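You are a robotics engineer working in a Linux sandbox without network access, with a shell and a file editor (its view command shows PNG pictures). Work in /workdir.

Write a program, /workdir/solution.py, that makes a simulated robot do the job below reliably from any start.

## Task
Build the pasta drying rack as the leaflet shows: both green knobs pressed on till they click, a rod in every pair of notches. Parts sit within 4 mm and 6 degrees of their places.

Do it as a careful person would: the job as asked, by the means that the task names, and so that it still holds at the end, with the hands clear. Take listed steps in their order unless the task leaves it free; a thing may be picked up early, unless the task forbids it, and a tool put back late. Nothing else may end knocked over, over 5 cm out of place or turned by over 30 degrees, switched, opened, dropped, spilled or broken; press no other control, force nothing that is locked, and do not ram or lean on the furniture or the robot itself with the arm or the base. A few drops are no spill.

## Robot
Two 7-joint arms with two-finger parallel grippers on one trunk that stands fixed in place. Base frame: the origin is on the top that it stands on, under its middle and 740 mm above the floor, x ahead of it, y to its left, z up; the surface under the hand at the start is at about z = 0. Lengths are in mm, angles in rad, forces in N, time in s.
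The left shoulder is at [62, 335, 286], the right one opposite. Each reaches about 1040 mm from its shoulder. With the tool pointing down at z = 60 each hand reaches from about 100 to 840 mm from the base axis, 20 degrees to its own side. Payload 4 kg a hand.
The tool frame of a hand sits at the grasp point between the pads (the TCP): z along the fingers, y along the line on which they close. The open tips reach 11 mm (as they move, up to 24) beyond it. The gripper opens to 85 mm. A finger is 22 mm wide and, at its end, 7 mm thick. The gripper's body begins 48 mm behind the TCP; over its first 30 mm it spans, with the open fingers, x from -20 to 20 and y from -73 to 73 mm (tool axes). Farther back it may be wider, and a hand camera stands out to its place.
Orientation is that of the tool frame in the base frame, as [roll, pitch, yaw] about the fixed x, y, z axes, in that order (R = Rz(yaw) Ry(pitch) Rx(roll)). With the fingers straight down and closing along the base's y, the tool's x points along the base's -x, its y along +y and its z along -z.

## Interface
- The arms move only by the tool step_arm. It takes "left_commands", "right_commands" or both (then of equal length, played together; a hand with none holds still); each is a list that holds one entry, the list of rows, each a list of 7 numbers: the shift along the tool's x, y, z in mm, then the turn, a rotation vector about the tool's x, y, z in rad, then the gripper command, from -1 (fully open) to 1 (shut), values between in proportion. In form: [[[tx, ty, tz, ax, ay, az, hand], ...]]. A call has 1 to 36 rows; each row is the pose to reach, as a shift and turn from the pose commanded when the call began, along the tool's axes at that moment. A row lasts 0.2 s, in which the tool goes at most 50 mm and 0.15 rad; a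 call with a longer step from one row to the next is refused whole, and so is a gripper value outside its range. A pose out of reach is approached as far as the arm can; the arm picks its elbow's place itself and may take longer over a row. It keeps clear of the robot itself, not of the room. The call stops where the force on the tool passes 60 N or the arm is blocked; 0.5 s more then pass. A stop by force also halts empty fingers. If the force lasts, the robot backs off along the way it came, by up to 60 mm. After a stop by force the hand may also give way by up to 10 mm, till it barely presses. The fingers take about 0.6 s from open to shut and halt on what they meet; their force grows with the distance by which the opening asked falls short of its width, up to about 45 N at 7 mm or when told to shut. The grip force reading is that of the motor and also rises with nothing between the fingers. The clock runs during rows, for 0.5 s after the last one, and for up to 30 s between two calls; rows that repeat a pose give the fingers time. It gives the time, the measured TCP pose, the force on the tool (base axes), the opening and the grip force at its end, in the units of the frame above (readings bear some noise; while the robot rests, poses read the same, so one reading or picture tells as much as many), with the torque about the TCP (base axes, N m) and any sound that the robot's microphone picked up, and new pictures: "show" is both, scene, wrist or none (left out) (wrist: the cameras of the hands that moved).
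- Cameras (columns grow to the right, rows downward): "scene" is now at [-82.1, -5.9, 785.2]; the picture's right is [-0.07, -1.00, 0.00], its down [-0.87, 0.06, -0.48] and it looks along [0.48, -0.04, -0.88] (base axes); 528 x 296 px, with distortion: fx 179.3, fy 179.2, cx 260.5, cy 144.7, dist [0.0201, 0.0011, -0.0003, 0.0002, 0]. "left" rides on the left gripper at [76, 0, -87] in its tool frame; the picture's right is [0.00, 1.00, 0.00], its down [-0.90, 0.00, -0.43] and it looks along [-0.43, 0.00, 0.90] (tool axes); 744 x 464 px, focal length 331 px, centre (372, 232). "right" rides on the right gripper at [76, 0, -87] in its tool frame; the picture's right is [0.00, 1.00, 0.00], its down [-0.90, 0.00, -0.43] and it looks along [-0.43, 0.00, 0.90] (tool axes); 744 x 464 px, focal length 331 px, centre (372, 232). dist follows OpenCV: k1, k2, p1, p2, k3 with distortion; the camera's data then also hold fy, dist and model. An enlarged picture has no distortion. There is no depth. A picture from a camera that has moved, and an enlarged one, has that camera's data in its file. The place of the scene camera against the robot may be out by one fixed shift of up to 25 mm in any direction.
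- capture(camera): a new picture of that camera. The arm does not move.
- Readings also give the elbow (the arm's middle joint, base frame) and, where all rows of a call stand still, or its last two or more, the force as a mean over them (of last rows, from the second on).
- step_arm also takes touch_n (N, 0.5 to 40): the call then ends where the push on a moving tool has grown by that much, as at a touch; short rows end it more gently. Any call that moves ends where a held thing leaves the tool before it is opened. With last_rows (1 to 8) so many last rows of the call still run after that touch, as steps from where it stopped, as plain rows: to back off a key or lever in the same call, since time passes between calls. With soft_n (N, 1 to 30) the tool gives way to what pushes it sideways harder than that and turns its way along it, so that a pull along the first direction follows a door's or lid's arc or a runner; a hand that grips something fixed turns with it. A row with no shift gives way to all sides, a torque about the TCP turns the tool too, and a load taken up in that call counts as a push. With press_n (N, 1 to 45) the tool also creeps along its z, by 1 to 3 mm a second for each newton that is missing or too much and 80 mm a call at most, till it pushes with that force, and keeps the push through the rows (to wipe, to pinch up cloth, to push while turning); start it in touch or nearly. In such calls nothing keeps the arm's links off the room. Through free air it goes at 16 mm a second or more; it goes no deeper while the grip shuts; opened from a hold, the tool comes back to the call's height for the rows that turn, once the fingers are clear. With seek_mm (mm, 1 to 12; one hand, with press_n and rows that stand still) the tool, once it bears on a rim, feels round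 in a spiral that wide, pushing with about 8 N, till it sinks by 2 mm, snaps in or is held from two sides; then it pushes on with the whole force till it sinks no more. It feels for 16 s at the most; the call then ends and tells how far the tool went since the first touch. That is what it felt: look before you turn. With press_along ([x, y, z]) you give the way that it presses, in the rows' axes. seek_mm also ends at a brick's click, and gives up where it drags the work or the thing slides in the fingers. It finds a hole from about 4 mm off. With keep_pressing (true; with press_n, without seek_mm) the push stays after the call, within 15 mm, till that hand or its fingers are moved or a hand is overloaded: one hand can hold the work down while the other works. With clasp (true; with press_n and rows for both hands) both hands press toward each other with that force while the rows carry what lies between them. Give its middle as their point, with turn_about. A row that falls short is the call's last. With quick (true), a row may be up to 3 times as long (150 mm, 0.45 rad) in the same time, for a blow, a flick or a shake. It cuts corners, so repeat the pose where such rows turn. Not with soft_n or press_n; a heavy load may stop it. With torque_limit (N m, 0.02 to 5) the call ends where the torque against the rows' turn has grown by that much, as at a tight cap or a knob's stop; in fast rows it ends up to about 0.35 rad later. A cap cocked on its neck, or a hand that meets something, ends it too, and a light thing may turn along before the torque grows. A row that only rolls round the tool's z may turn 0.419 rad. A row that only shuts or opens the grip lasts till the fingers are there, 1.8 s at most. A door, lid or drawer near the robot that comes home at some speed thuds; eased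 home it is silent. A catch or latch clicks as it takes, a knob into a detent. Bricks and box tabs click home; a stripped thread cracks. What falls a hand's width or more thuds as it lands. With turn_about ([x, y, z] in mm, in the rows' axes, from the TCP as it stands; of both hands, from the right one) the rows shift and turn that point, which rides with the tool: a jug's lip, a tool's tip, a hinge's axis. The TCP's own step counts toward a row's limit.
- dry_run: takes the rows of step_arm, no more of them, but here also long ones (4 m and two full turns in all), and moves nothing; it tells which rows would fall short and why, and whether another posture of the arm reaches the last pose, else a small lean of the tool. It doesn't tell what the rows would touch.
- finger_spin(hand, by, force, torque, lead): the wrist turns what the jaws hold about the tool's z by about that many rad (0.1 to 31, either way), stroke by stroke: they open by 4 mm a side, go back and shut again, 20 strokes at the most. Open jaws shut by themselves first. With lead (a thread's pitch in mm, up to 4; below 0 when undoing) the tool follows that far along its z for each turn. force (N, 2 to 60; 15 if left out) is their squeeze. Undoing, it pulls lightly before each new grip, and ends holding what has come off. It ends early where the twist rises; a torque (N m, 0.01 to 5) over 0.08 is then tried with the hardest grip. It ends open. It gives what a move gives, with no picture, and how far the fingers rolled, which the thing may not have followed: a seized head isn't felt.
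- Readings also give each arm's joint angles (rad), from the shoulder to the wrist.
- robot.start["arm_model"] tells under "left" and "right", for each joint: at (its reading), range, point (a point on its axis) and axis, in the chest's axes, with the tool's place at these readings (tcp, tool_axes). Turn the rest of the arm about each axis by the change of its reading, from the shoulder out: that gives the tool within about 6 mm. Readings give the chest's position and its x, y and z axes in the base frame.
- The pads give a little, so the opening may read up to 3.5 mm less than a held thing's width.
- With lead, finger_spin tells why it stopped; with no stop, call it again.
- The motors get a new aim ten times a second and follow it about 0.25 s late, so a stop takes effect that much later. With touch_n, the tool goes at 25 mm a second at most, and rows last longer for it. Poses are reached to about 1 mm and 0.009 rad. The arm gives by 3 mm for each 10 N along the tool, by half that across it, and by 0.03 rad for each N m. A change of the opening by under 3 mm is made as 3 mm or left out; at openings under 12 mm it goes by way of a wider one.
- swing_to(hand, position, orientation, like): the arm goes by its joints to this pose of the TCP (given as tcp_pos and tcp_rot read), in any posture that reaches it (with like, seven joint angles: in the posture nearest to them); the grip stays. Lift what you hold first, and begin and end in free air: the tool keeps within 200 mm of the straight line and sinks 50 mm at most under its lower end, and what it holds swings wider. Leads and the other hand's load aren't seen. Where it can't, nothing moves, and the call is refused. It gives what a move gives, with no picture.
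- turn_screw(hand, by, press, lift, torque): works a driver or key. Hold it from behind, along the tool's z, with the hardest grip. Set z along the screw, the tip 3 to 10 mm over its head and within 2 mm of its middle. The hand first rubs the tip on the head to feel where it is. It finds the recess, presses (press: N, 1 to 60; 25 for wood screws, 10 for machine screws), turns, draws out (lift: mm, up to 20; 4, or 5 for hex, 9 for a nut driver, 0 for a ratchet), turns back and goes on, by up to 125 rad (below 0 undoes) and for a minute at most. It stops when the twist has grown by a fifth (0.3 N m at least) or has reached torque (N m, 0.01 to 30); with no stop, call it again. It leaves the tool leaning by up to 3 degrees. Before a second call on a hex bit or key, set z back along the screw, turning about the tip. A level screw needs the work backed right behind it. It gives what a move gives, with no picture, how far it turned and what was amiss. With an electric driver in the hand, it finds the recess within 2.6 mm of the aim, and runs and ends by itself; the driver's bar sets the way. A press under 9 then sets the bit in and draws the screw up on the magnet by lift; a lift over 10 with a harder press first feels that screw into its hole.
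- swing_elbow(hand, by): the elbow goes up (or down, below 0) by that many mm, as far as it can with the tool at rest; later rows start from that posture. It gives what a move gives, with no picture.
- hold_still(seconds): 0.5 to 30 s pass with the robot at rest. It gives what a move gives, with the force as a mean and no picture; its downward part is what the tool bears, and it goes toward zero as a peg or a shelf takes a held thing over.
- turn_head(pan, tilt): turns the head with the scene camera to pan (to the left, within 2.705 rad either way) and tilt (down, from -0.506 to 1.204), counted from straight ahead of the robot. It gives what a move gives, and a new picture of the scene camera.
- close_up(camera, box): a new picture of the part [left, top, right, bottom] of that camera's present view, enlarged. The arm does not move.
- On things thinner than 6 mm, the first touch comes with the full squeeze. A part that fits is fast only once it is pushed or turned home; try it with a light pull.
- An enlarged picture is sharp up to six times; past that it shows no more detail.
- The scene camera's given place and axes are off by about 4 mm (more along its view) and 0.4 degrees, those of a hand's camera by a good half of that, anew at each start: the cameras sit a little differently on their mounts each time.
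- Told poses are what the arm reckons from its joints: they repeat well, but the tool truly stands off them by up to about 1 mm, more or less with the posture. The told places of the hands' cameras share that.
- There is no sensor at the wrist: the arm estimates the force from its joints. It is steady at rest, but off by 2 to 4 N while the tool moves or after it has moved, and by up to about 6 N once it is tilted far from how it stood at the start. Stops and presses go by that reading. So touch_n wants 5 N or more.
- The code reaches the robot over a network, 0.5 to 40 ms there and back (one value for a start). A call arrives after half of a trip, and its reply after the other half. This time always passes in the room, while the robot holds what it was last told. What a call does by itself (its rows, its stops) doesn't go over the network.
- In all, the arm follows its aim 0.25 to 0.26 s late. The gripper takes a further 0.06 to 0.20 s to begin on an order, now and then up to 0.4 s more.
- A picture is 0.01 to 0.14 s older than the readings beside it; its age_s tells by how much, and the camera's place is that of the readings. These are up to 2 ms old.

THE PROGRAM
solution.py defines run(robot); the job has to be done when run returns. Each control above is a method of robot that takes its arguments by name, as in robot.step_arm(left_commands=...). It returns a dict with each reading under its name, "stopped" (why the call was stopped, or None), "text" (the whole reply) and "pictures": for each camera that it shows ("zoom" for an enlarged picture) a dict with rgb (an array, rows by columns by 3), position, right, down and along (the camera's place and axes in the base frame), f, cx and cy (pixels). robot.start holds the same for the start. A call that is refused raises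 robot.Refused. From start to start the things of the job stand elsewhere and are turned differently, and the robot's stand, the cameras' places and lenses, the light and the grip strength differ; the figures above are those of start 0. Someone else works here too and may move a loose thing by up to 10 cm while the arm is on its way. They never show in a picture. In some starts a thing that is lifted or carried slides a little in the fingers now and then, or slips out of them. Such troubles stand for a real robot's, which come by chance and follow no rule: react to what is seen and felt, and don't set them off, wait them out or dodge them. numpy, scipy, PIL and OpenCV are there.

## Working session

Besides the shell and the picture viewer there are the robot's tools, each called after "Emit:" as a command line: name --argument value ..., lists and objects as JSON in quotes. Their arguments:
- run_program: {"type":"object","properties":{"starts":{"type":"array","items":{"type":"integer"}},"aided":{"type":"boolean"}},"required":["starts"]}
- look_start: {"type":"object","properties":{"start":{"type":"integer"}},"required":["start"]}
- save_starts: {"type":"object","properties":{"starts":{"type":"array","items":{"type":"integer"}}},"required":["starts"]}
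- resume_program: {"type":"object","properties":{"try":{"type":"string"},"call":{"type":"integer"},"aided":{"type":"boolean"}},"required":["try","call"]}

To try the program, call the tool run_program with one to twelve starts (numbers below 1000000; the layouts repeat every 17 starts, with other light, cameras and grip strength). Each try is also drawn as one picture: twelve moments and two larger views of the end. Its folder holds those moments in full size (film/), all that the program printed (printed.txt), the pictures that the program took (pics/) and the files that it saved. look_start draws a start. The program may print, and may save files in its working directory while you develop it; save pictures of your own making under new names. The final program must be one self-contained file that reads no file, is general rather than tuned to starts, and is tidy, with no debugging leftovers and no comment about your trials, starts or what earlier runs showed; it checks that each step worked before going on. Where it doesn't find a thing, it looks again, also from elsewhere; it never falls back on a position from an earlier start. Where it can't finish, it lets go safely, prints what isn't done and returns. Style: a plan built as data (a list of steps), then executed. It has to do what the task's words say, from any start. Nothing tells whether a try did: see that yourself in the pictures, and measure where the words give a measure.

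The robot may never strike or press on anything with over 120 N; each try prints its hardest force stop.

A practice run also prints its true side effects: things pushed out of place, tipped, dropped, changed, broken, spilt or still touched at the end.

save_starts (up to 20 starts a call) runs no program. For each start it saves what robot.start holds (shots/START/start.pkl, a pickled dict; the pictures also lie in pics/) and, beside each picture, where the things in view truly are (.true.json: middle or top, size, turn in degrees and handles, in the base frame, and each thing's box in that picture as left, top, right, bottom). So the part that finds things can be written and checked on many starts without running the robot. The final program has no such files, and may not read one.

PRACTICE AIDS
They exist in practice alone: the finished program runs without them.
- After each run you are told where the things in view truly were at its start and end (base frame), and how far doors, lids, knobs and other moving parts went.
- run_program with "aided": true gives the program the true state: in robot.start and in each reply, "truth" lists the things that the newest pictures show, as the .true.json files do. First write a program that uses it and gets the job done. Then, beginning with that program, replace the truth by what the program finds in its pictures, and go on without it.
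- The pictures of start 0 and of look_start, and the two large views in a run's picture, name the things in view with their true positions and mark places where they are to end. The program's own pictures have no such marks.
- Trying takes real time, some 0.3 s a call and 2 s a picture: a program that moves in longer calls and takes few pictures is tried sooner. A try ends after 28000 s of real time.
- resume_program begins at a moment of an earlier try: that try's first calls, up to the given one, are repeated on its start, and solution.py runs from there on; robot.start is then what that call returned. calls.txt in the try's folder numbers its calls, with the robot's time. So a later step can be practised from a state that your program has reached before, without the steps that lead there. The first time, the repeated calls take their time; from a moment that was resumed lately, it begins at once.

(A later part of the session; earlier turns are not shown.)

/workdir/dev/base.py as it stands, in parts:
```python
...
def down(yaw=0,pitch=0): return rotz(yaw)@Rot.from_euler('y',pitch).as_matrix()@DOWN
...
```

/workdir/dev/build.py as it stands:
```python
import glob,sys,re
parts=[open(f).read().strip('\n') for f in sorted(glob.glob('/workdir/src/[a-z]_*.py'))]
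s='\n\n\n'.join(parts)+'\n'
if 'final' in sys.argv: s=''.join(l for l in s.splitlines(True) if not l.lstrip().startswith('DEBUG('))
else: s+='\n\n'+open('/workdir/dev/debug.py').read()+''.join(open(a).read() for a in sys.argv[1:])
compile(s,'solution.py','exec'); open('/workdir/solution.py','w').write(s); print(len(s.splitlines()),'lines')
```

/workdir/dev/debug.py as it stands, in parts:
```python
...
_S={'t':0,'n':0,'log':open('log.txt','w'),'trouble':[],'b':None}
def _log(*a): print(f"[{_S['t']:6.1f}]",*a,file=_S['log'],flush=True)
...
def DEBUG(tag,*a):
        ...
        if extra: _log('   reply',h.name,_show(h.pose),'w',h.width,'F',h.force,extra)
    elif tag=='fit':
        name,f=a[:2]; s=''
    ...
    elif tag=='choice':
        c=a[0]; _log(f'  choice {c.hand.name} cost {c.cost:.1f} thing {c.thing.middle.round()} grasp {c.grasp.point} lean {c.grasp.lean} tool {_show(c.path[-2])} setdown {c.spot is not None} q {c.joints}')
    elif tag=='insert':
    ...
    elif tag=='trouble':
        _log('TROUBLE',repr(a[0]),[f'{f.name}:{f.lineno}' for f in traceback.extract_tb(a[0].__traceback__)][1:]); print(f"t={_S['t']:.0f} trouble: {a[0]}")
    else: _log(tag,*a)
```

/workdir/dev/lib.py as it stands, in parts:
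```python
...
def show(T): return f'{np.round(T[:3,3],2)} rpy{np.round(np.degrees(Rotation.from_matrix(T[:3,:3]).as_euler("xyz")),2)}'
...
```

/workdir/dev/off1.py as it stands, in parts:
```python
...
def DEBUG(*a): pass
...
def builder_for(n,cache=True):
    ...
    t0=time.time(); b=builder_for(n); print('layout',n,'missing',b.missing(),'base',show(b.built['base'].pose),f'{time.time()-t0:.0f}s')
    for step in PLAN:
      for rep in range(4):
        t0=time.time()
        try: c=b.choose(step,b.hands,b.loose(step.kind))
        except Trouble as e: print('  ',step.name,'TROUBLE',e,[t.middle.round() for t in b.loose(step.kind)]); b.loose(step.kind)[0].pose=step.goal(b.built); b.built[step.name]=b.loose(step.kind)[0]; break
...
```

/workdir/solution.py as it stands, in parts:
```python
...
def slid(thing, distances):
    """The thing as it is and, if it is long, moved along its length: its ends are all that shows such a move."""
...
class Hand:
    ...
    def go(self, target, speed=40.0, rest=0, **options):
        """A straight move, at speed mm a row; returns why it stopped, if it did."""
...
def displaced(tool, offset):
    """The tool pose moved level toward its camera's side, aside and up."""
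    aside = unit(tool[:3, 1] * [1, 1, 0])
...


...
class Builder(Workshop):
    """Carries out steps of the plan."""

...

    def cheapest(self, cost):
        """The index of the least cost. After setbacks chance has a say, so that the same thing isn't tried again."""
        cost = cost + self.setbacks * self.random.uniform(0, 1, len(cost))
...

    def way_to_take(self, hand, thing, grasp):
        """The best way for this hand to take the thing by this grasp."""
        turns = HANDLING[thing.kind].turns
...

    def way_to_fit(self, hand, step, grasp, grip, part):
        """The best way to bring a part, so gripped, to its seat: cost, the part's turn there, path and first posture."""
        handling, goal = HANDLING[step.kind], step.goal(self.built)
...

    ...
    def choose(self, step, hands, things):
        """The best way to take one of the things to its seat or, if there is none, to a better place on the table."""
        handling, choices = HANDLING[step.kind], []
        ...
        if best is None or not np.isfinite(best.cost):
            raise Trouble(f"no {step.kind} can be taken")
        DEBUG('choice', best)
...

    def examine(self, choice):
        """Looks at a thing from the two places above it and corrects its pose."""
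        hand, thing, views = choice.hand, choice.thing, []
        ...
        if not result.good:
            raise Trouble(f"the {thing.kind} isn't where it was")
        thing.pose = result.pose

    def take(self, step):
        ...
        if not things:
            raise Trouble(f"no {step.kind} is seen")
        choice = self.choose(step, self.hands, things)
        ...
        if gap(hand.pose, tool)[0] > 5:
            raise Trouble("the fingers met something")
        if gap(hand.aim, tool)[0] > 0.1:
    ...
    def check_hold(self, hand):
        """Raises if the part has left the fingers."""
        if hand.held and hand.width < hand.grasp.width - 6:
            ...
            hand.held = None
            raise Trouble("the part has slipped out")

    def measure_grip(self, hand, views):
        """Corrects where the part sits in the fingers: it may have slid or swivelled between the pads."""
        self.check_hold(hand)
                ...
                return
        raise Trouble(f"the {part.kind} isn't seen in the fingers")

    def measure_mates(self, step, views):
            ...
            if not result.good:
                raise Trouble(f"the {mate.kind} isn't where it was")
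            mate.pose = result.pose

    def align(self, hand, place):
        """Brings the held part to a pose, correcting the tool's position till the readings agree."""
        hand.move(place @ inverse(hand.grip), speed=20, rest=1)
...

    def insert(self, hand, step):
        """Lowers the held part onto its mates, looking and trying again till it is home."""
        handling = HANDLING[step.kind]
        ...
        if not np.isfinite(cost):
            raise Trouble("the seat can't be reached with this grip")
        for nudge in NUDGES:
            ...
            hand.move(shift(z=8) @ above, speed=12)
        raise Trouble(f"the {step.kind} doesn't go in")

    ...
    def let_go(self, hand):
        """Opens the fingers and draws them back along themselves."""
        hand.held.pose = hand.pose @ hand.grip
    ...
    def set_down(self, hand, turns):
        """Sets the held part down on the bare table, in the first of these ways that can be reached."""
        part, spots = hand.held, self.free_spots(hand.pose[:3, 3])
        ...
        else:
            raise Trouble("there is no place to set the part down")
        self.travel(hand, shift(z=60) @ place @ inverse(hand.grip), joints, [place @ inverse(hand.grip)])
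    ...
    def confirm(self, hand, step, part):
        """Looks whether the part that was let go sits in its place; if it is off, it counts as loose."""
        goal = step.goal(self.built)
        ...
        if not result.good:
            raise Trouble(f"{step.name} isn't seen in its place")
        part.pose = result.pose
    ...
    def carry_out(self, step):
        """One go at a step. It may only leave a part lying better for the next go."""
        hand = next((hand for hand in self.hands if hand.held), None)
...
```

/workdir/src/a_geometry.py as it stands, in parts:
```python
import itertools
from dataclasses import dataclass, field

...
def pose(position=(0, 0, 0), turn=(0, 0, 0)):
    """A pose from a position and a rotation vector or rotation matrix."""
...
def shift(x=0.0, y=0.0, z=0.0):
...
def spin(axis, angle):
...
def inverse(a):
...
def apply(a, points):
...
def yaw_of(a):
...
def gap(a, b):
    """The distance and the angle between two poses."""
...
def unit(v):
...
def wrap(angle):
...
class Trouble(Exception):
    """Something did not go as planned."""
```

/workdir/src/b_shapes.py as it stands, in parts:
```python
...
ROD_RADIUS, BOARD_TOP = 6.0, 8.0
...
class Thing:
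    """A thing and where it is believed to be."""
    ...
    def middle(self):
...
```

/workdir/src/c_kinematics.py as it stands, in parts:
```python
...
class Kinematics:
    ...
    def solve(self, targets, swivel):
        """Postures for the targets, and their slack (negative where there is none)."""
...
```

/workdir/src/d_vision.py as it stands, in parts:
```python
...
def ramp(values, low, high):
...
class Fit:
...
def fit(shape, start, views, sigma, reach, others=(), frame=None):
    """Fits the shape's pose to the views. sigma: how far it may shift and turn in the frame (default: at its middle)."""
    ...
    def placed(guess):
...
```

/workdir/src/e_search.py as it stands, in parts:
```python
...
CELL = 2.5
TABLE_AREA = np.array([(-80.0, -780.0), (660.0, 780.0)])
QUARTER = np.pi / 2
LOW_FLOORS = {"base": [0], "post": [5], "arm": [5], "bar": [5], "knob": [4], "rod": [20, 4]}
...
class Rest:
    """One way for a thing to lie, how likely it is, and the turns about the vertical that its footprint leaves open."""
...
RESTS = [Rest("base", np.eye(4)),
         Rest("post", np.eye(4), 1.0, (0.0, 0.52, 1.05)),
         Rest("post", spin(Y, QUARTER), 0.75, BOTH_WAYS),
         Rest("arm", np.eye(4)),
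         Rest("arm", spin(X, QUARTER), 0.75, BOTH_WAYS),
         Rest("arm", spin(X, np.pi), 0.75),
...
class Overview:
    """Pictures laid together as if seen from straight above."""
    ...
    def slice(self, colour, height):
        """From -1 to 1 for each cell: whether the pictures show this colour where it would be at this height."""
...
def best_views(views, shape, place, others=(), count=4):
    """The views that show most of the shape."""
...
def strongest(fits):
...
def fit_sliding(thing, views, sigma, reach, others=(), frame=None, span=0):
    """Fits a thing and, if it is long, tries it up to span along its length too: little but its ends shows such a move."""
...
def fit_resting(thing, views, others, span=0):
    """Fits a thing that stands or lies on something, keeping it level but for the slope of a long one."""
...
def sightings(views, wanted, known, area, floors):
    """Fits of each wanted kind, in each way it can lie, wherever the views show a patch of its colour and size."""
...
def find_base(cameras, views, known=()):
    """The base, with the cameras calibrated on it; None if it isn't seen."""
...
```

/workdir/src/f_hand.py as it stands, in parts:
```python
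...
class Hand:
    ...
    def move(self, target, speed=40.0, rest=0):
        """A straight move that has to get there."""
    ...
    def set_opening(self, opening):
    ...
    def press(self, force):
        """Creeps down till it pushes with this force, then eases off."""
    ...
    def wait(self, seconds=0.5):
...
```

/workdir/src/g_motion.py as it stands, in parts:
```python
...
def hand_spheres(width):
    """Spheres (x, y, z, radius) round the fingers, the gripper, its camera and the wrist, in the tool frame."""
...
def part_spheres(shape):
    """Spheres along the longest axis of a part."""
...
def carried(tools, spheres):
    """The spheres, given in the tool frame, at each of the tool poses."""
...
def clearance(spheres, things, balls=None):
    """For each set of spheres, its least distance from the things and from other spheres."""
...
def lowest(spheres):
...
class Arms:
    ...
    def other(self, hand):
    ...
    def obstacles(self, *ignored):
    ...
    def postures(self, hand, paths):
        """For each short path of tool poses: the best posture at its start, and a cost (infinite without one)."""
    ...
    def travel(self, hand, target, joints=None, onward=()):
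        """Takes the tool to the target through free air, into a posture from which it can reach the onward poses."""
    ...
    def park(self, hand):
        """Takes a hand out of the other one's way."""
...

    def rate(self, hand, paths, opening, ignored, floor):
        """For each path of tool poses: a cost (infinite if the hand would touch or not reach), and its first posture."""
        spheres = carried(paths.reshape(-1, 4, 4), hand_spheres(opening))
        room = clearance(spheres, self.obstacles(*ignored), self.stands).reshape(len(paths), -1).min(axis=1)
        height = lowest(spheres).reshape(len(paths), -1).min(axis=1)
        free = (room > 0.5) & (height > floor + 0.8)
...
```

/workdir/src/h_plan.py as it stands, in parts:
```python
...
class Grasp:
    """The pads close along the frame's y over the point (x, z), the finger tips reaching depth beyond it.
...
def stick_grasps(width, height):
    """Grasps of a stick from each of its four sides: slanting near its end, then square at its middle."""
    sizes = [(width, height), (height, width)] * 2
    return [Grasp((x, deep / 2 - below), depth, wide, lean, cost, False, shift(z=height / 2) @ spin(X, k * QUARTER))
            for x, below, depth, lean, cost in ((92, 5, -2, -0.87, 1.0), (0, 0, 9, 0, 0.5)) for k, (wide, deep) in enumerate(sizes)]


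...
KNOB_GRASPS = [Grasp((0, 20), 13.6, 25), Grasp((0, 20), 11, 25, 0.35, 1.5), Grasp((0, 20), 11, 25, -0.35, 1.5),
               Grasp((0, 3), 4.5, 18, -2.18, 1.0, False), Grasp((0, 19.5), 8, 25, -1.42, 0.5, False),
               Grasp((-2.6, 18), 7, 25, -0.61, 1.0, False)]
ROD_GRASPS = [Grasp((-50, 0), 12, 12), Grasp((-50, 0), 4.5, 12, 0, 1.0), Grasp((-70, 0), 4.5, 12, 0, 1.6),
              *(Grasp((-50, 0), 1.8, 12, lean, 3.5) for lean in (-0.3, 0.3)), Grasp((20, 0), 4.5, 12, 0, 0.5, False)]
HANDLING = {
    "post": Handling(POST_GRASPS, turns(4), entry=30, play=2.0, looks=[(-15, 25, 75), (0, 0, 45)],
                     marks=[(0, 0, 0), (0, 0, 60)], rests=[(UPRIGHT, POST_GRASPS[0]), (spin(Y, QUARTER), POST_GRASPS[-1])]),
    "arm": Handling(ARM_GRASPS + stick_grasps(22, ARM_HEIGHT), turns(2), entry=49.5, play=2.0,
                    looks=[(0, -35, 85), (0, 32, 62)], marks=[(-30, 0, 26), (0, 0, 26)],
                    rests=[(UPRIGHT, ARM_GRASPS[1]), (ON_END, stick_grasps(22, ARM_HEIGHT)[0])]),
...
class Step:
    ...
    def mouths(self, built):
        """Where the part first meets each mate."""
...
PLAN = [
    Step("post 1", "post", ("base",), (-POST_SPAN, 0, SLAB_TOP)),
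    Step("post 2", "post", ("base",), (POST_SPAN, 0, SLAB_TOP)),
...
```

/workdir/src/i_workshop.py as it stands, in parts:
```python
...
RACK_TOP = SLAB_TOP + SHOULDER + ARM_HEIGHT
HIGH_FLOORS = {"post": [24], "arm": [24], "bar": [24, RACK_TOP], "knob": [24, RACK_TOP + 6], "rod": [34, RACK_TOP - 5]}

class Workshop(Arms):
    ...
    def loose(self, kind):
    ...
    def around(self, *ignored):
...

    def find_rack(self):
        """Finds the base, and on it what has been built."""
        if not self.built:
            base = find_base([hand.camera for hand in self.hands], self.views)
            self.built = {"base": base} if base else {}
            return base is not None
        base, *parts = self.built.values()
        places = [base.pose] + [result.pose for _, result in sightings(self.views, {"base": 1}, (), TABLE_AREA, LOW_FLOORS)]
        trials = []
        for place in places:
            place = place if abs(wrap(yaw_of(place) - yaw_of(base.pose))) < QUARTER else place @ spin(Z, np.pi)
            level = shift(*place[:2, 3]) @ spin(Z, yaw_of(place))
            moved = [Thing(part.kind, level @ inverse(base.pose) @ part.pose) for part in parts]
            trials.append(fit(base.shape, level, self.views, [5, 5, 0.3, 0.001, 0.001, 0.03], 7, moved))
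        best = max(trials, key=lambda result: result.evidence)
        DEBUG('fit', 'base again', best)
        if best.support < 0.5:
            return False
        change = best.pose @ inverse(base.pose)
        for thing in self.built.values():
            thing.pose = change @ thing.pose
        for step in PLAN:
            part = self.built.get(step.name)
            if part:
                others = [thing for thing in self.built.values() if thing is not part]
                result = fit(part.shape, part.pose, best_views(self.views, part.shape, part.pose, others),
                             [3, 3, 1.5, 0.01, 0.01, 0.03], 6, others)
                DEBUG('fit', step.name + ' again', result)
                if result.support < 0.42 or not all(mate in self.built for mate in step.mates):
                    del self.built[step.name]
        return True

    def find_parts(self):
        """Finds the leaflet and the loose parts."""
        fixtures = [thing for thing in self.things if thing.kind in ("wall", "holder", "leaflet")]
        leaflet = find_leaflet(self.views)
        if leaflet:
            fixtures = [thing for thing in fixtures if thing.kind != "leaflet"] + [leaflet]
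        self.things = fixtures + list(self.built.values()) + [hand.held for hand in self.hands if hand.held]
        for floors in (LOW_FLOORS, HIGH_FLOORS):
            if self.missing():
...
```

```bash
cd /workdir && python3 - <<'EOF'
def sub(path,old,new):
    s=open(path).read(); assert s.count(old)==1,(path,old,s.count(old)); open(path,'w').write(s.replace(old,new))
sub('src/h_plan.py','''    sizes = [(width, height), (height, width)] * 2
    return [Grasp((x, deep / 2 - below), depth, wide, lean, cost, False, shift(z=height / 2) @ spin(X, k * QUARTER))
            for x, below, depth, lean, cost in ((92, 5, -2, -0.87, 1.0), (0, 0, 9, 0, 0.5)) for k, (wide, deep) in enumerate(sizes)]
''','''    sizes = [(width, height), (height, width)] * 2
    return [Grasp((x, above - high / 2), 8, wide, lean, cost, False, shift(z=height / 2) @ spin(X, k * QUARTER))
            for x, above, lean, cost in ((92, 15, 0.87, 1.0), (0, 11, 0, 0.5)) for k, (wide, high) in enumerate(sizes)]
''')
sub('src/g_motion.py','''    def rate(self, hand, paths, opening, ignored, floor):
        """For each path of tool poses: a cost (infinite if the hand would touch or not reach), and its first posture."""
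        spheres = carried(paths.reshape(-1, 4, 4), hand_spheres(opening))
        room = clearance(spheres, self.obstacles(*ignored), self.stands).reshape(len(paths), -1).min(axis=1)
''','''    def rate(self, hand, paths, opening, ignored, floor):
        """For each path of tool poses: a cost (infinite if the hand would touch or not reach), and its first posture."""
        spheres = carried(paths.reshape(-1, 4, 4), hand_spheres(opening))
        room = clearance(spheres, self.obstacles(*ignored), self.stands).reshape(len(paths), -1).min(axis=1)
''')
s=open('src/i_workshop.py').read()
a=s.index('    def find_rack(self):'); b=s.index('    def find_parts(self):')
s=s[:a]+'''    def find_rack(self):
        """Finds the base, and on it the parts that are in their places."""
        if not self.built:
            base = find_base([hand.camera for hand in self.hands], self.views)
            self.built = {"base": base} if base else {}
            return base is not None
        base, *parts = self.built.values()
        places = [base.pose] + [result.pose for _, result in sightings(self.views, {"base": 1}, (), TABLE_AREA, LOW_FLOORS)]
        trials = []
        for place in places:
            place = place if abs(wrap(yaw_of(place) - yaw_of(base.pose))) < QUARTER else place @ spin(Z, np.pi)
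            level = shift(*place[:2, 3]) @ spin(Z, yaw_of(place))
            moved = [Thing(part.kind, level @ inverse(base.pose) @ part.pose) for part in parts]
            trials.append(fit(base.shape, level, self.views, [5, 5, 0.3, 0.001, 0.001, 0.03], 7, moved))
        best = strongest(trials)
        DEBUG('fit', 'base again', best)
        if best.support < 0.5:
            return False
        change = best.pose @ inverse(base.pose)
        for thing in self.built.values():
            thing.pose = change @ thing.pose
        for step in PLAN:
            expected = self.built.pop(step.name, None)
            if all(mate in self.built for mate in step.mates):
                part, others = Thing(step.kind, step.goal(self.built)), list(self.built.values())
                views = best_views(self.views, part.shape, part.pose, others)
                self.inspect(step, part, views, others, 0.42 if expected else 0.7)
        return True

    def inspect(self, step, part, views, others, enough):
        """Looks for the part in the step's place and counts it as built if it sits well. Returns whether it is seen."""
        goal = step.goal(self.built)
        result = fit_sliding(Thing(part.kind, goal), views, [3, 3, 1.5, 0.01, 0.02, 0.04], 5, others, span=30 * (part.kind == "rod"))
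        DEBUG('fit', 'inspect ' + step.name, result, Thing(part.kind, goal), views, others)
        if result.length < 20 or result.support < enough or result.fill < 0.2:
            return False
        part.pose, error = result.pose, inverse(goal) @ result.pose
        aside = abs(error[0, 3]) if part.kind == "rod" else 0
        if aside < 3 and error[2, 3] < 5 and error[2, 2] > np.cos(0.09):
            self.built[step.name] = part
        return True

'''+s[b:]
s=s.replace('''HIGH_FLOORS = {"post": [24], "arm": [24], "bar"''','''HIGH_FLOORS = {"post": [24], "arm": [24, RACK_TOP], "bar"''')
open('src/i_workshop.py','w').write(s)
EOF
cat > src/j_builder.py <<'EOF'
# ----------------------------------------------------------------------------
# Choosing how to take a part and where to put it
# ----------------------------------------------------------------------------

HOVER = 95.0


def displaced(tool, offset):
    """The tool pose moved level toward its camera's side, aside and up."""
    aside = unit(tool[:3, 1] * [1, 1, 0])
    return shift(*np.dot(offset, [np.cross(Z, aside), aside, Z])) @ tool


def way_in(tool, kind, aside):
    """The tool's path to a grasp: a look from aside, the way in along the fingers, and the lift."""
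    inward = [tool @ shift(z=-back) for back in np.linspace(HOVER, 0, 5)]
    return [tool @ shift(0, aside, -HOVER - 10), *inward, shift(z=max(HANDLING[kind].entry + 12, 35)) @ tool]


@dataclass
class Choice:
    """A way to take a thing: the tool's path, the posture at its start, and the rest if it is only to be set down."""
    cost: float
    hand: Hand
    thing: Thing
    grasp: Grasp
    path: np.ndarray = None
    joints: np.ndarray = None
    rest: tuple = None


class Planner(Workshop):
    """Finds grasps and places that the hands can reach without touching anything."""

    def __init__(self, robot):
        super().__init__(robot)
        self.setbacks = 0

    def cheapest(self, cost):
        """The index of the least cost. After setbacks chance has a say, so that the same thing isn't tried again."""
        cost = cost + self.setbacks * self.random.uniform(0, 1, len(cost))
        return int(cost.argmin()), float(cost.min())

    def way_to_take(self, hand, thing, grasp):
        """The best way for this hand to take the thing by this grasp."""
        tools = [thing.pose @ twin @ grasp.tool for twin in HANDLING[thing.kind].symmetries]
        paths = np.array([way_in(tool, thing.kind, aside) for tool in tools for aside in (-50, 50)
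                          if tool[2, 2] < -0.5 and abs(tool[2, 1]) < 0.2])
        if not len(paths):
            return Choice(np.inf, hand, thing, grasp)
        cost, joints = self.rate(hand, paths, grasp.opening, [thing], min(thing.bottom, BOARD_TOP))
        best, least = self.cheapest(cost)
        return Choice(least + grasp.cost, hand, thing, grasp, paths[best], joints[best])

    def way_to_fit(self, hand, step, part, grasp, grip):
        """The best way to bring a part, so gripped, to its seat: cost, the part's turn there, path and first posture."""
        handling, goal = HANDLING[step.kind], step.goal(self.built)
        offsets = handling.looks + [(0, 0, handling.entry), (0, 0, 0)]
        twins = [twin for twin in handling.symmetries if twin[2, 2] > 0]
        paths = np.array([[displaced(goal @ twin @ inverse(grip), offset) for offset in offsets] for twin in twins])
        cost, joints = self.rate(hand, paths, grasp.opening, [part], 0)
        room = clearance(carried(paths[:, 0] @ grip, part_spheres(part.shape)), self.obstacles(part), self.stands)
        best, least = self.cheapest(np.where(room > 3, cost + 2 * ramp(-room, -20, 0), np.inf))
        return least, twins[best], paths[best], joints[best]

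    def free_spots(self, near):
        """Places of bare table, away from everything, the best first."""
        bare = cv2.erode(cv2.blur(Overview(self.views, TABLE_AREA).slice("table", 0), (5, 5)), np.ones((25, 25)))
        spots = np.array([(x, y, 20.0, 0.0) for x in range(120, 500, 35) for y in range(-630, 631, 35)])
        columns, rows = ((spots[:, :2] - TABLE_AREA[0]) / CELL).astype(int).T
        room = clearance(spots[:, None], self.things, self.stands)
        worth = 250 * bare[rows, columns] + 3 * np.minimum(room, 110) - 0.25 * np.linalg.norm(spots[:, :2] - near[:2], axis=1)
        worth[(room < 45) | (bare[rows, columns] < -0.3)] = -np.inf
        chosen = []
        while len(chosen) < 16 and np.isfinite(worth.max()):
            chosen.append(spots[worth.argmax(), :2])
            worth[np.linalg.norm(spots[:, :2] - chosen[-1], axis=1) < 60] = -np.inf
        return chosen

    def way_to_set_down(self, hand, part, grasp, grip, rest, spots):
        """The best way to set a part, so gripped, down to rest: cost, its pose there and the posture above."""
        turn, next_grasp = rest
        twin = min(HANDLING[part.kind].symmetries, key=lambda twin: np.round((turn @ twin @ inverse(grip))[2, 2], 4))
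        tool = turn @ twin @ inverse(grip)
        if tool[2, 2] > -0.55 or abs(tool[2, 1]) > 0.25 or not spots:
            return np.inf, None, None
        places = np.array([Rest(part.kind, turn).placed(*spot, 0, k * np.pi / 6) for spot in spots for k in range(12)])
        raised = max(1.5 - lowest(carried(places[:1] @ twin @ inverse(grip), hand_spheres(grasp.width)))[0], 0)
        tools = shift(z=raised) @ places @ twin @ inverse(grip)
        cost, joints = self.rate(hand, np.stack([shift(z=60) @ tools, tools, tools @ shift(z=-60)], axis=1), grasp.opening, [part], -5)
        onward = np.array([way_in(place @ next_grasp.tool, part.kind, 0) for place in places])
        cost += np.min([self.rate(taker, onward, next_grasp.opening, [part], -5)[0] for taker in self.hands], axis=0)
        free = clearance(carried(places, part_spheres(part.shape)), self.obstacles(part), self.stands) > 35
        best, least = self.cheapest(np.where(free & (raised < 8), cost, np.inf) + np.linspace(0, 2, len(cost)))
        return least, shift(z=raised) @ places[best] @ twin, joints[best]

    def choose(self, step, things):
        """The best way to take one of the things to its seat or, if there is none, to a better place on the table."""
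        handling, choices = HANDLING[step.kind], []
        takes = [self.way_to_take(*way) for way in itertools.product(self.hands, things, handling.grasps)]
        takes = sorted((choice for choice in takes if np.isfinite(choice.cost)), key=lambda choice: choice.cost)
        for hand, grasp in itertools.product(self.hands, (grasp for grasp in handling.grasps if grasp.final)):
            for choice in [choice for choice in takes if choice.hand is hand and choice.grasp is grasp][:1]:
                cost = self.way_to_fit(hand, step, choice.thing, grasp, inverse(grasp.tool))[0]
                choices += [replace(choice, cost=choice.cost + cost)] * int(np.isfinite(cost))
        spots = self.free_spots(takes[0].thing.middle) if takes and not choices else []
        for rest in handling.rests:
            for choice in takes if not choices else ():
                cost = self.way_to_set_down(choice.hand, choice.thing, choice.grasp, inverse(choice.grasp.tool), rest, spots)[0]
                choices += [replace(choice, cost=choice.cost + cost, rest=rest)] * int(np.isfinite(cost))
        if not choices:
            raise Trouble(f"no {step.kind} can be taken")
        DEBUG('choice', min(choices, key=lambda choice: choice.cost))
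        return min(choices, key=lambda choice: choice.cost)


# ----------------------------------------------------------------------------
# Picking up, turning over and putting in place
# ----------------------------------------------------------------------------

NUDGES = [(0, 0), (0, 0), (0, 0), (1, 0), (-1, 0), (0, 1), (0, -1)]
MATE_SLACK = {"base": [3, 3, 0.4, 0.001, 0.001, 0.02], "post": [0.7, 0.7, 0.7, 0.02, 0.02, 0.03],
              "arm": [3, 3, 0.7, 0.015, 0.02, 0.04]}


class Builder(Planner):
    """Carries out steps of the plan."""

    def __init__(self, robot):
        super().__init__(robot)
        self.clicked = set()

    def is_done(self, step):
        if step.name not in self.built:
            self.clicked.discard(step.name)
        return step.name in (self.clicked if step.clicks else self.built)

    def examine(self, choice):
        """Looks at a thing from the two places above it and corrects its pose."""
        hand, thing, views = choice.hand, choice.thing, []
        self.park(self.other(hand))
        hand.opening = choice.grasp.opening
        for k in (0, 1):
            self.travel(hand, choice.path[k], None if k else choice.joints, list(choice.path[k + 1:]))
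            views += self.look(hand, *([] if thing.is_long else [thing.middle]), margin=30)
        starts = [(1.0, thing)]
        for rest in (rest for rest in RESTS if rest.kind == thing.kind):
            turned = (Thing(thing.kind, rest.placed(*thing.middle[:2], thing.bottom, thing.heading + h)) for h in rest.headings)
            starts += [(rest.odds, start) for start in turned if start.is_lying == thing.is_lying]
        results = []
        for odds, start in starts:
            result = fit_resting(start, views, self.around(thing), span=18)
            results.append((odds * result.evidence, result))
            if result.good and result.support > 0.93:
                break
        result = max(results, key=lambda item: item[0])[1]
        DEBUG('fit', 'examine ' + thing.kind, result, thing, views, self.around(thing))
        if not result.good:
            raise Trouble(f"the {thing.kind} isn't where it was")
        thing.pose = result.pose

    def approach(self, step, things):
        """Chooses one of the things and brings a hand over it."""
        if not things:
            raise Trouble(f"no {step.kind} is seen")
        for _ in range(3):
            choice = self.choose(step, things)
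            self.examine(choice)
            again = self.way_to_take(choice.hand, choice.thing, choice.grasp)
            if np.isfinite(again.cost):
                self.travel(choice.hand, again.path[1], again.joints, list(again.path[2:]))
                return replace(again, rest=choice.rest)
        raise Trouble(f"the {step.kind} can't be reached")

    def seize(self, choice):
        """Goes down to the thing, shuts the fingers on it and sees how it sits in them."""
        hand, part, tool = choice.hand, choice.thing, choice.path[-2]
        hand.move(tool @ shift(z=-42), speed=25)
        if hand.go(tool, touch_n=9):
            if gap(hand.pose, tool)[0] > 5:
                raise Trouble("the fingers met something")
            hand.go(shift(z=1.5) @ hand.aim)
        hand.set_opening(0)
        hand.held, hand.grasp = part, choice.grasp
        hand.grip = shift(*(inverse(hand.pose) @ tool)[:3, 3] * [1, 0, 1]) @ inverse(choice.grasp.tool)
        try:
            if not -4 < hand.width - choice.grasp.width < 3:
                raise Trouble(f"the {part.kind} wasn't caught")
            self.measure_grip(hand, self.look(hand, *([] if part.is_long else [part.middle])))
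        except Trouble:
            self.let_go(hand)
            raise

    def check_hold(self, hand):
        """Raises if the part has left the fingers."""
        if hand.held and hand.width < 4:
            self.things.remove(hand.held)
            hand.held = None
            raise Trouble("the part has slipped out")

    def measure_grip(self, hand, views):
        """Corrects where the part sits in the fingers: it may have slid or swivelled between the pads."""
        self.check_hold(hand)
        part, tool = hand.held, views[0].tool
        part.pose, pads = tool @ hand.grip, tool @ shift(z=12)
        roll = 0.004 if part.is_long else 0.03
        swivels = [spin(Y, angle) for angle in (0, -0.13, 0.13, -0.28, 0.28, -0.45, 0.45)]
        swivels += [] if part.is_long else [spin(X, -0.15), spin(X, 0.15)]
        fits = [fit_sliding(part, views, [3, 0.7, 3, roll, 0.04, 0.006], 5, frame=pads, span=12)]
        for drop, swivel in itertools.product((0, 12), swivels):
            if strongest(fits).good and strongest(fits).support > 0.88:
                break
            start = Thing(part.kind, shift(z=-drop) @ pads @ swivel @ inverse(pads) @ part.pose)
            fits.append(fit_sliding(start, views, [6, 0.7, 6, roll, 0.08, 0.006], 9, frame=pads, span=60))
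        result = strongest(fits)
        DEBUG('fit', f'held {part.kind} ({len(fits)})', result, part, views, [], tool)
        if not result.good:
            raise Trouble(f"the {part.kind} isn't seen in the fingers")
        part.pose, hand.grip = result.pose, inverse(tool) @ result.pose
        for view in views:
            view.load = [Thing(part.kind, part.pose)]

    def measure_mates(self, step, views):
        for mate in (self.built[name] for name in step.mates):
            result = fit(mate.shape, mate.pose, views, MATE_SLACK[mate.kind], 6, self.around(mate), mate.pose)
            DEBUG('fit', 'mate ' + mate.kind, result, mate, views, self.around(mate))
            if result.good:
                mate.pose = result.pose
            elif result.length > 20:
                raise Trouble(f"the {mate.kind} isn't where it was")

    def sight(self, hand, step):
        """Brings the part over its seat, seeing both on the way. Returns its pose in the seat, or None if it has slid."""
        handling, grip, views = HANDLING[step.kind], hand.grip, []
        cost, twin, path, joints = self.way_to_fit(hand, step, hand.held, hand.grasp, grip)
        if not np.isfinite(cost):
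            raise Trouble("the seat can't be reached with this grip")
        for k, offset in enumerate(handling.looks):
            spot = displaced(step.goal(self.built) @ twin @ inverse(hand.grip), offset)
            self.travel(hand, spot, None if k else joints, list(path[k + 1:]))
            mouth = min(step.mouths(self.built), key=lambda point: np.linalg.norm(point - apply(spot, (60, 0, 40))))
            seen = self.look(hand, [mouth, mouth - 10 * Z], apply(hand.pose @ hand.grip, handling.marks), margin=18)
            self.measure_grip(hand, seen)
            views += seen
            distance, angle = gap(grip, hand.grip)
            if distance > 10 or angle > 0.1:
                return None
        self.measure_mates(step, views)
        return step.goal(self.built) @ twin

    def align(self, hand, place):
        """Brings the held part to a pose, correcting the tool's position till the readings agree."""
        hand.move(place @ inverse(hand.grip), speed=20, rest=1)
        for _ in range(3):
            error = (place - hand.pose @ hand.grip)[:2, 3]
            if np.abs(error).max() < 0.55:
                break
            hand.move(shift(*error) @ hand.aim, rest=1)

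    def insert(self, hand, step):
        """Lowers the held part onto its mates, looking and trying again till it is home."""
        handling = HANDLING[step.kind]
        for nudge in NUDGES:
            seat = self.sight(hand, step)
            if seat is None:
                continue
            seat = shift(*np.multiply(nudge, 0.8 * handling.play)) @ seat
            hand.move(shift(z=handling.looks[-1][2]) @ seat @ inverse(hand.grip), speed=25)
            self.align(hand, shift(z=handling.entry + 4) @ seat)
            above = hand.aim
            hand.go(shift(z=(handling.drop or -3) - handling.entry - 4) @ above, touch_n=handling.push)
            self.check_hold(hand)
            short = (hand.pose @ hand.grip - seat)[2, 3]
            DEBUG('insert', step, hand, seat, short)
            if short < handling.drop + min(handling.entry / 2, 6):
                return
            hand.move(shift(z=8) @ above, speed=12)
        raise Trouble(f"the {step.kind} doesn't go in")

    def press_home(self, hand, step):
        """Presses down, harder each time, till a click is heard."""
        for force in (18, 24, 32):
            if not hand.clicked:
                hand.press(force)
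        if hand.clicked:
            self.clicked.add(step.name)

    def let_go(self, hand):
        """Opens the fingers and draws them back along themselves."""
        if hand.held:
            hand.held.pose, hand.held = hand.pose @ hand.grip, None
        hand.set_opening(hand.grasp.opening)
        hand.move(hand.aim @ shift(z=-60), speed=15)

    def set_down(self, hand, rests):
        """Sets the held part down on the bare table, in the first of these ways that can be reached."""
        part, spots = hand.held, self.free_spots(hand.pose[:3, 3])
        self.park(self.other(hand))
        for rest in rests:
            cost, place, joints = self.way_to_set_down(hand, part, hand.grasp, hand.grip, rest, spots)
            if np.isfinite(cost):
                break
        else:
            raise Trouble("there is no place to set the part down")
        self.travel(hand, shift(z=60) @ place @ inverse(hand.grip), joints, [place @ inverse(hand.grip)])
        with suppress(Trouble):
            self.measure_grip(hand, self.look(hand, apply(hand.pose @ hand.grip, HANDLING[part.kind].marks), margin=18))
        DEBUG('setdown', hand, place)
        if hand.held is None:
            raise Trouble("the part has slipped out")
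        hand.go(shift(z=30) @ place @ inverse(hand.grip), speed=20)
        hand.go(shift(z=-34) @ hand.aim, touch_n=6)
        self.check_hold(hand)
        self.let_go(hand)
        part.pose = shift(z=-Thing(part.kind, place).bottom) @ place

    def confirm(self, hand, step, part):
        """Looks whether the part that was let go sits in its place; if it is off, it counts as loose."""
        hand.go(hand.aim @ shift(z=-25))
        self.built.pop(step.name, None)
        views = self.look(hand, *([] if part.is_long else [part.middle]), margin=20)
        if not self.inspect(step, part, views, self.around(part), 0.65):
            raise Trouble(f"{step.name} isn't seen in its place")

    def carry_out(self, step):
        """One go at a step. It may only leave a part lying better for the next go."""
        for hand in self.hands:
            if hand.held:
                self.set_down(hand, HANDLING[hand.held.kind].rests)
        in_place = self.built.get(step.name)
        choice = self.approach(step, [in_place] if in_place else self.loose(step.kind))
        hand, part = choice.hand, choice.thing
        self.seize(choice)
        hand.clicked = False
        if not in_place:
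            hand.move(choice.path[-1] @ inverse(choice.path[-2]) @ hand.aim, speed=14)
            if choice.rest:
                self.set_down(hand, [choice.rest])
                return
            self.insert(hand, step)
        if step.clicks:
            self.press_home(hand, step)
        self.let_go(hand)
        self.confirm(hand, step, part)

    def back_off(self):
        """After a setback: takes the hands away from whatever they are at, and sets down what they hold."""
        for hand in self.hands:
            hand.wait()
            hand.aim = hand.pose
            with suppress(Trouble):
                self.check_hold(hand)
            if hand.pose[2, 3] < 360:
                hand.go(shift(z=60) @ hand.aim if hand.held else hand.aim @ shift(z=-60), touch_n=15)
            if hand.held:
                with suppress(Trouble):
                    self.set_down(hand, HANDLING[hand.held.kind].rests)
EOF
cat > src/z_run.py <<'EOF'
# ----------------------------------------------------------------------------
# The job
# ----------------------------------------------------------------------------

MOST_GOES, MOST_SURVEYS = 8, 16


def work(builder):
    """Carries out the plan. Everything is surveyed at first, after each setback, and at the end as a check."""
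    goes, tuned = dict.fromkeys((step.name for step in PLAN), 0), False
    for _ in range(MOST_SURVEYS):
        try:
            builder.survey()
            if not tuned:
                builder.tune_cameras()
                tuned = True
            if all(map(builder.is_done, PLAN)):
                return
            for step in itertools.filterfalse(builder.is_done, PLAN):
                while not builder.is_done(step):
                    if goes[step.name] == MOST_GOES:
                        return
                    goes[step.name] += 1
                    DEBUG('step', step, builder)
                    builder.carry_out(step)
                builder.setbacks = 0
        except Trouble as trouble:
            print(f"Setback: {trouble}.")
            DEBUG('trouble', trouble, builder)
            builder.setbacks += 1
            builder.back_off()


def run(robot):
    builder = Builder(robot)
    work(builder)
    builder.back_off()
    for hand in builder.hands:
        with suppress(Trouble):
            builder.park(hand)
    left = [step.name for step in PLAN if not builder.is_done(step)]
    print("Not done: " + ", ".join(left) + "." if left else "The rack is built.")
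EOF
python3 - <<'EOF'
def sub(path,old,new):
    s=open(path).read(); assert s.count(old)==1,(path,old,s.count(old)); open(path,'w').write(s.replace(old,new))
sub('/workdir/src/a_geometry.py','from dataclasses import dataclass, field','from contextlib import suppress\nfrom dataclasses import dataclass, field, replace')
sub('/workdir/dev/debug.py',"""    elif tag=='fit':""","""    elif tag=='view': a[0].width=a[1]
    elif tag=='fit':""")
sub('/workdir/dev/debug.py',"setdown {c.spot is not None}","setdown {c.rest is not None}")
sub('/workdir/dev/debug.py',"""; print(f"t={_S['t']:.0f} trouble: {a[0]}")""","""; _S['trouble'].append(a[0])
        if len(_S['trouble'])>=_CUT[0] or _S['t']>_CUT[1]: raise _Cut""")
open('/workdir/dev/debug.py','a').write('''class _Cut(Exception): pass
_CUT=[4,1300]
_run=run
def run(robot):
    try: _run(robot)
    except _Cut: print('cut off')
    except Exception: _log(traceback.format_exc()); raise
    _log('END cpu',time.process_time())
''')
sub('/workdir/dev/off1.py',"b.choose(step,b.hands,b.loose(step.kind))","b.choose(step,b.loose(step.kind))")
s=open('/workdir/dev/off1.py').read().replace('c.spot','c.rest').replace("for step in PLAN:","for step in PLAN[:8]+PLAN[-1:]:"); open('/workdir/dev/off1.py','w').write(s)
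EOF
python3 dev/build.py; OMP_NUM_THREADS=1 python3 dev/off1.py 1 10 15
```

```text
1999 lines
layout 1 missing {} base [ 344.85 -185.02   -0.1 ] rpy[ 0.03  0.04 39.31] 0s
   post 1   left  cost  0.3 at [467. 225. 131.] grasp (0, 190) d9 lean 0.0 0.6s 
   post 2   left  cost  0.2 at [467. 149. 131.] grasp (0, 190) d9 lean 0.0 0.4s 
   arm 1    right cost  0.6 at [313. 128.  20.] grasp (57, 13) d8.6 lean 0 0.9s 
   arm 2    right cost  0.9 at [248. 127.  21.] grasp (57, 13) d8.6 lean 0 0.5s 
   tie bar  left  cost  1.5 at [370. 128.  13.] grasp (-30, 6) d3.4 lean 0.0 0.3s 
   knob 1   right cost  1.9 at [122.  36.  12.] grasp (0, 20) d13.6 lean 0.0 0.9s 
   knob 2   left  cost  2.8 at [409.  13.  20.] grasp (0, 20) d11 lean -0.35 0.5s 
   rod 1    right cost  5.8 at [ 374. -554.   28.] grasp (-50, 0) d12 lean 0.0 0.8s 
   rod 6    right cost  7.0 at [ 335. -541.   29.] grasp (-50, 0) d1.8 lean 0.3 0.7s 
layout 10 missing {} base [268.31 -74.85  -0.05] rpy[-0.03  0.01 -0.98] 0s
   post 1   left  cost  0.2 at [405. 326. 133.] grasp (0, 190) d9 lean 0.0 0.6s 
   post 2   left  cost  0.2 at [402. 251. 133.] grasp (0, 190) d9 lean 0.0 0.4s 
   arm 1    right cost  1.0 at [246. 236.  20.] grasp (57, 13) d8.6 lean 0 0.6s 
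   arm 2    right cost  5.5 at [159. 322.  20.] grasp (92, 13) d7 lean 0.35 0.1s 
   tie bar  right cost  0.3 at [303. 233.  14.] grasp (-30, 6) d3.4 lean 0.0 0.4s 
   knob 1   right cost  3.5 at [330.  35.  12.] grasp (0, 20) d11 lean -0.35 0.4s 
   knob 2 TROUBLE no knob can be taken [array([453.,  91.,  13.])]
   rod 1    right cost  5.6 at [ 374. -394.   25.] grasp (-50, 0) d12 lean 0.0 0.9s 
   rod 6    right cost  3.2 at [ 334. -389.   25.] grasp (-50, 0) d12 lean 0.0 0.8s 
layout 15 missing {} base [321.88   5.55   0.02] rpy[ 0.03 -0.05 31.24] 0s
   post 1   left  cost  0.2 at [443. 424. 133.] grasp (0, 190) d9 lean 0.0 0.5s 
   post 2   left  cost  0.1 at [446. 349. 133.] grasp (0, 190) d9 lean 0.0 0.3s 
   arm 1    right cost  1.6 at [224. 373.  22.] grasp (57, 13) d8.6 lean 0 0.8s 
   arm 2    right cost  2.8 at [311. 374.  21.] grasp (57, 13) d7 lean 0.35 0.5s 
   tie bar  left  cost  0.2 at [383. 312.  13.] grasp (-30, 6) d3.4 lean 0.0 0.3s 
   knob 1   right cost  2.5 at [319. 214.  21.] grasp (0, 20) d11 lean -0.35 0.6s 
   knob 2   left  cost  3.3 at [516. 502.  14.] grasp (0, 3) d4.5 lean -2.18 0.6s SETDOWN
        -> [330.   537.85  11.89] rpy[  0.    81.36 -90.  ]
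   knob 2   right cost  5.1 at [330. 525.  12.] grasp (-2.6, 18) d7 lean -0.61 1.0s SETDOWN
        -> [260. 140.   0.] rpy[0. 0. 0.]
   knob 2   right cost  1.8 at [260. 140.  13.] grasp (0, 20) d13.6 lean 0.0 0.6s 
   rod 1    right cost  6.1 at [ 387. -327.   26.] grasp (-50, 0) d12 lean 0.0 1.1s 
   rod 6    right cost  2.7 at [ 349. -339.   30.] grasp (-50, 0) d12 lean 0.0 0.9s 
```

```bash
cd /workdir && cat > dev/off2.py <<'EOF'
exec(open('/workdir/dev/off1.py').read().split("if __name__")[0])
def why(b,hand,paths,opening,ignored):
    for p in paths:
        sp=carried(p,hand_spheres(opening)); r={t.kind+str(t.middle.round()):clearance(sp,[t]).round(1).tolist() for t in b.obstacles(*ignored) if clearance(sp,[t]).min()<14}
        print('    room',r,'stands',clearance(sp,[],b.stands).min().round(),'low',lowest(sp).min().round(1),'slack',[hand.arm.solve(p,np.zeros(len(p)))[1].round(2).tolist()],b.postures(hand,p[None])[1])
def advance(b,k):
    for step in PLAN[:k]:
        t=min(b.loose(step.kind),key=lambda t:-t.pose[2,2]); t.pose=step.goal(b.built); b.built[step.name]=t
if __name__=='__main__':
  b=builder_for(10); advance(b,6); th=b.loose('knob')[0]; print(show(th.pose),th.bottom)
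  for g in KNOB_GRASPS[-2:]:
    for h in b.hands:
        print(h.name,g.lean); why(b,h,np.array([way_in(th.pose@g.tool,'knob',a) for a in (-50,50)]),g.opening,[th])
  b=builder_for(1); advance(b,12); th=b.loose('rod')[0]; step=PLAN[-1]; g=ROD_GRASPS[0]; H=HANDLING['rod']; print(show(step.goal(b.built)))
  for h in b.hands:
    print(h.name,b.way_to_take(h,th,g).cost)
    why(b,h,np.array([[displaced(step.goal(b.built)@tw@g.tool,o) for o in H.looks+[(0,0,10),(0,0,0)]] for tw in H.symmetries]),g.opening,[th])
EOF
OMP_NUM_THREADS=1 python3 dev/off2.py
```

```text
[439.9   91.01  10.72] rpy[ 0.   81.37  1.48] 0.9111142672306638
left -1.42
    room {'leaflet[557. -81. 137.]': [61.1, 57.3, 45.9, 34.6, 23.2, 12.2, 28.6], 'arm[373. -77. 235.]': [-22.4, 8.5, -5.1, -5.4, 1.1, 20.2, -4.5]} stands 294.0 low 6.8 slack [[0.56, 0.47, 0.47, 0.47, 0.47, 0.47, 0.47]] [0.]
    room {'leaflet[557. -81. 137.]': [63.1, 57.3, 45.9, 34.6, 23.2, 12.2, 28.6], 'arm[373. -77. 235.]': [47.4, 8.5, -5.1, -5.4, 1.1, 20.2, -4.5]} stands 264.0 low 6.8 slack [[0.38, 0.47, 0.47, 0.47, 0.47, 0.47, 0.47]] [0.]
right -1.42
    room {'leaflet[557. -81. 137.]': [61.1, 57.3, 45.9, 34.6, 23.2, 12.2, 28.6], 'arm[373. -77. 235.]': [-22.4, 8.5, -5.1, -5.4, 1.1, 20.2, -4.5]} stands 294.0 low 6.8 slack [[0.63, 0.7, 0.7, 0.7, 0.7, 0.7, 0.7]] [0.]
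    room {'leaflet[557. -81. 137.]': [63.1, 57.3, 45.9, 34.6, 23.2, 12.2, 28.6], 'arm[373. -77. 235.]': [47.4, 8.5, -5.1, -5.4, 1.1, 20.2, -4.5]} stands 264.0 low 6.8 slack [[0.71, 0.7, 0.7, 0.7, 0.7, 0.7, 0.7]] [0.]
left -0.61
    room {'wall[1095.    0.  750.]': [-141.0, -132.5, -115.3, -98.1, -80.9, -63.7, -63.7], 'leaflet[557. -81. 137.]': [-25.5, -25.6, -18.3, -18.7, -26.0, -33.2, -41.1]} stands 386.0 low 4.0 slack [[-1.0, -1.0, -0.08, 0.05, 0.15, 0.24, 0.2]] [inf]
    room {'wall[1095.    0.  750.]': [-138.4, -132.5, -115.3, -98.1, -80.9, -63.7, -63.7], 'leaflet[557. -81. 137.]': [-26.4, -25.6, -18.3, -18.7, -26.0, -33.2, -41.1]} stands 386.0 low 4.0 slack [[-0.23, -1.0, -0.08, 0.05, 0.15, 0.24, 0.2]] [inf]
right -0.61
    room {'wall[1095.    0.  750.]': [-141.0, -132.5, -115.3, -98.1, -80.9, -63.7, -63.7], 'leaflet[557. -81. 137.]': [-25.5, -25.6, -18.3, -18.7, -26.0, -33.2, -41.1]} stands 386.0 low 4.0 slack [[-1.0, -1.0, -1.0, -1.0, -1.0, -1.0, -1.0]] [inf]
    room {'wall[1095.    0.  750.]': [-138.4, -132.5, -115.3, -98.1, -80.9, -63.7, -63.7], 'leaflet[557. -81. 137.]': [-26.4, -25.6, -18.3, -18.7, -26.0, -33.2, -41.1]} stands 386.0 low 4.0 slack [[-1.0, -1.0, -1.0, -1.0, -1.0, -1.0, -1.0]] [inf]
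[275.2  -99.91 243.9 ] rpy[ 0.    0.   39.31]
left inf
    room {'rod[ 297. -127.  244.]': [48.5, 24.3, 2.8, 2.0]} stands 85.0 low 232.3 slack [[0.61, 0.66, 0.74, 0.77]] [0.]
    room {'rod[ 297. -127.  244.]': [48.5, 24.3, 2.8, 2.0]} stands 57.0 low 232.3 slack [[0.51, 0.69, 0.77, 0.8]] [0.]
right 0.1497627292103658
    room {'rod[ 297. -127.  244.]': [48.5, 24.3, 2.8, 2.0]} stands 85.0 low 232.3 slack [[-0.0, 0.07, 0.07, 0.07]] [inf]
    room {'rod[ 297. -127.  244.]': [48.5, 24.3, 2.8, 2.0]} stands 57.0 low 232.3 slack [[0.63, 0.78, 0.88, 0.91]] [0.]
```

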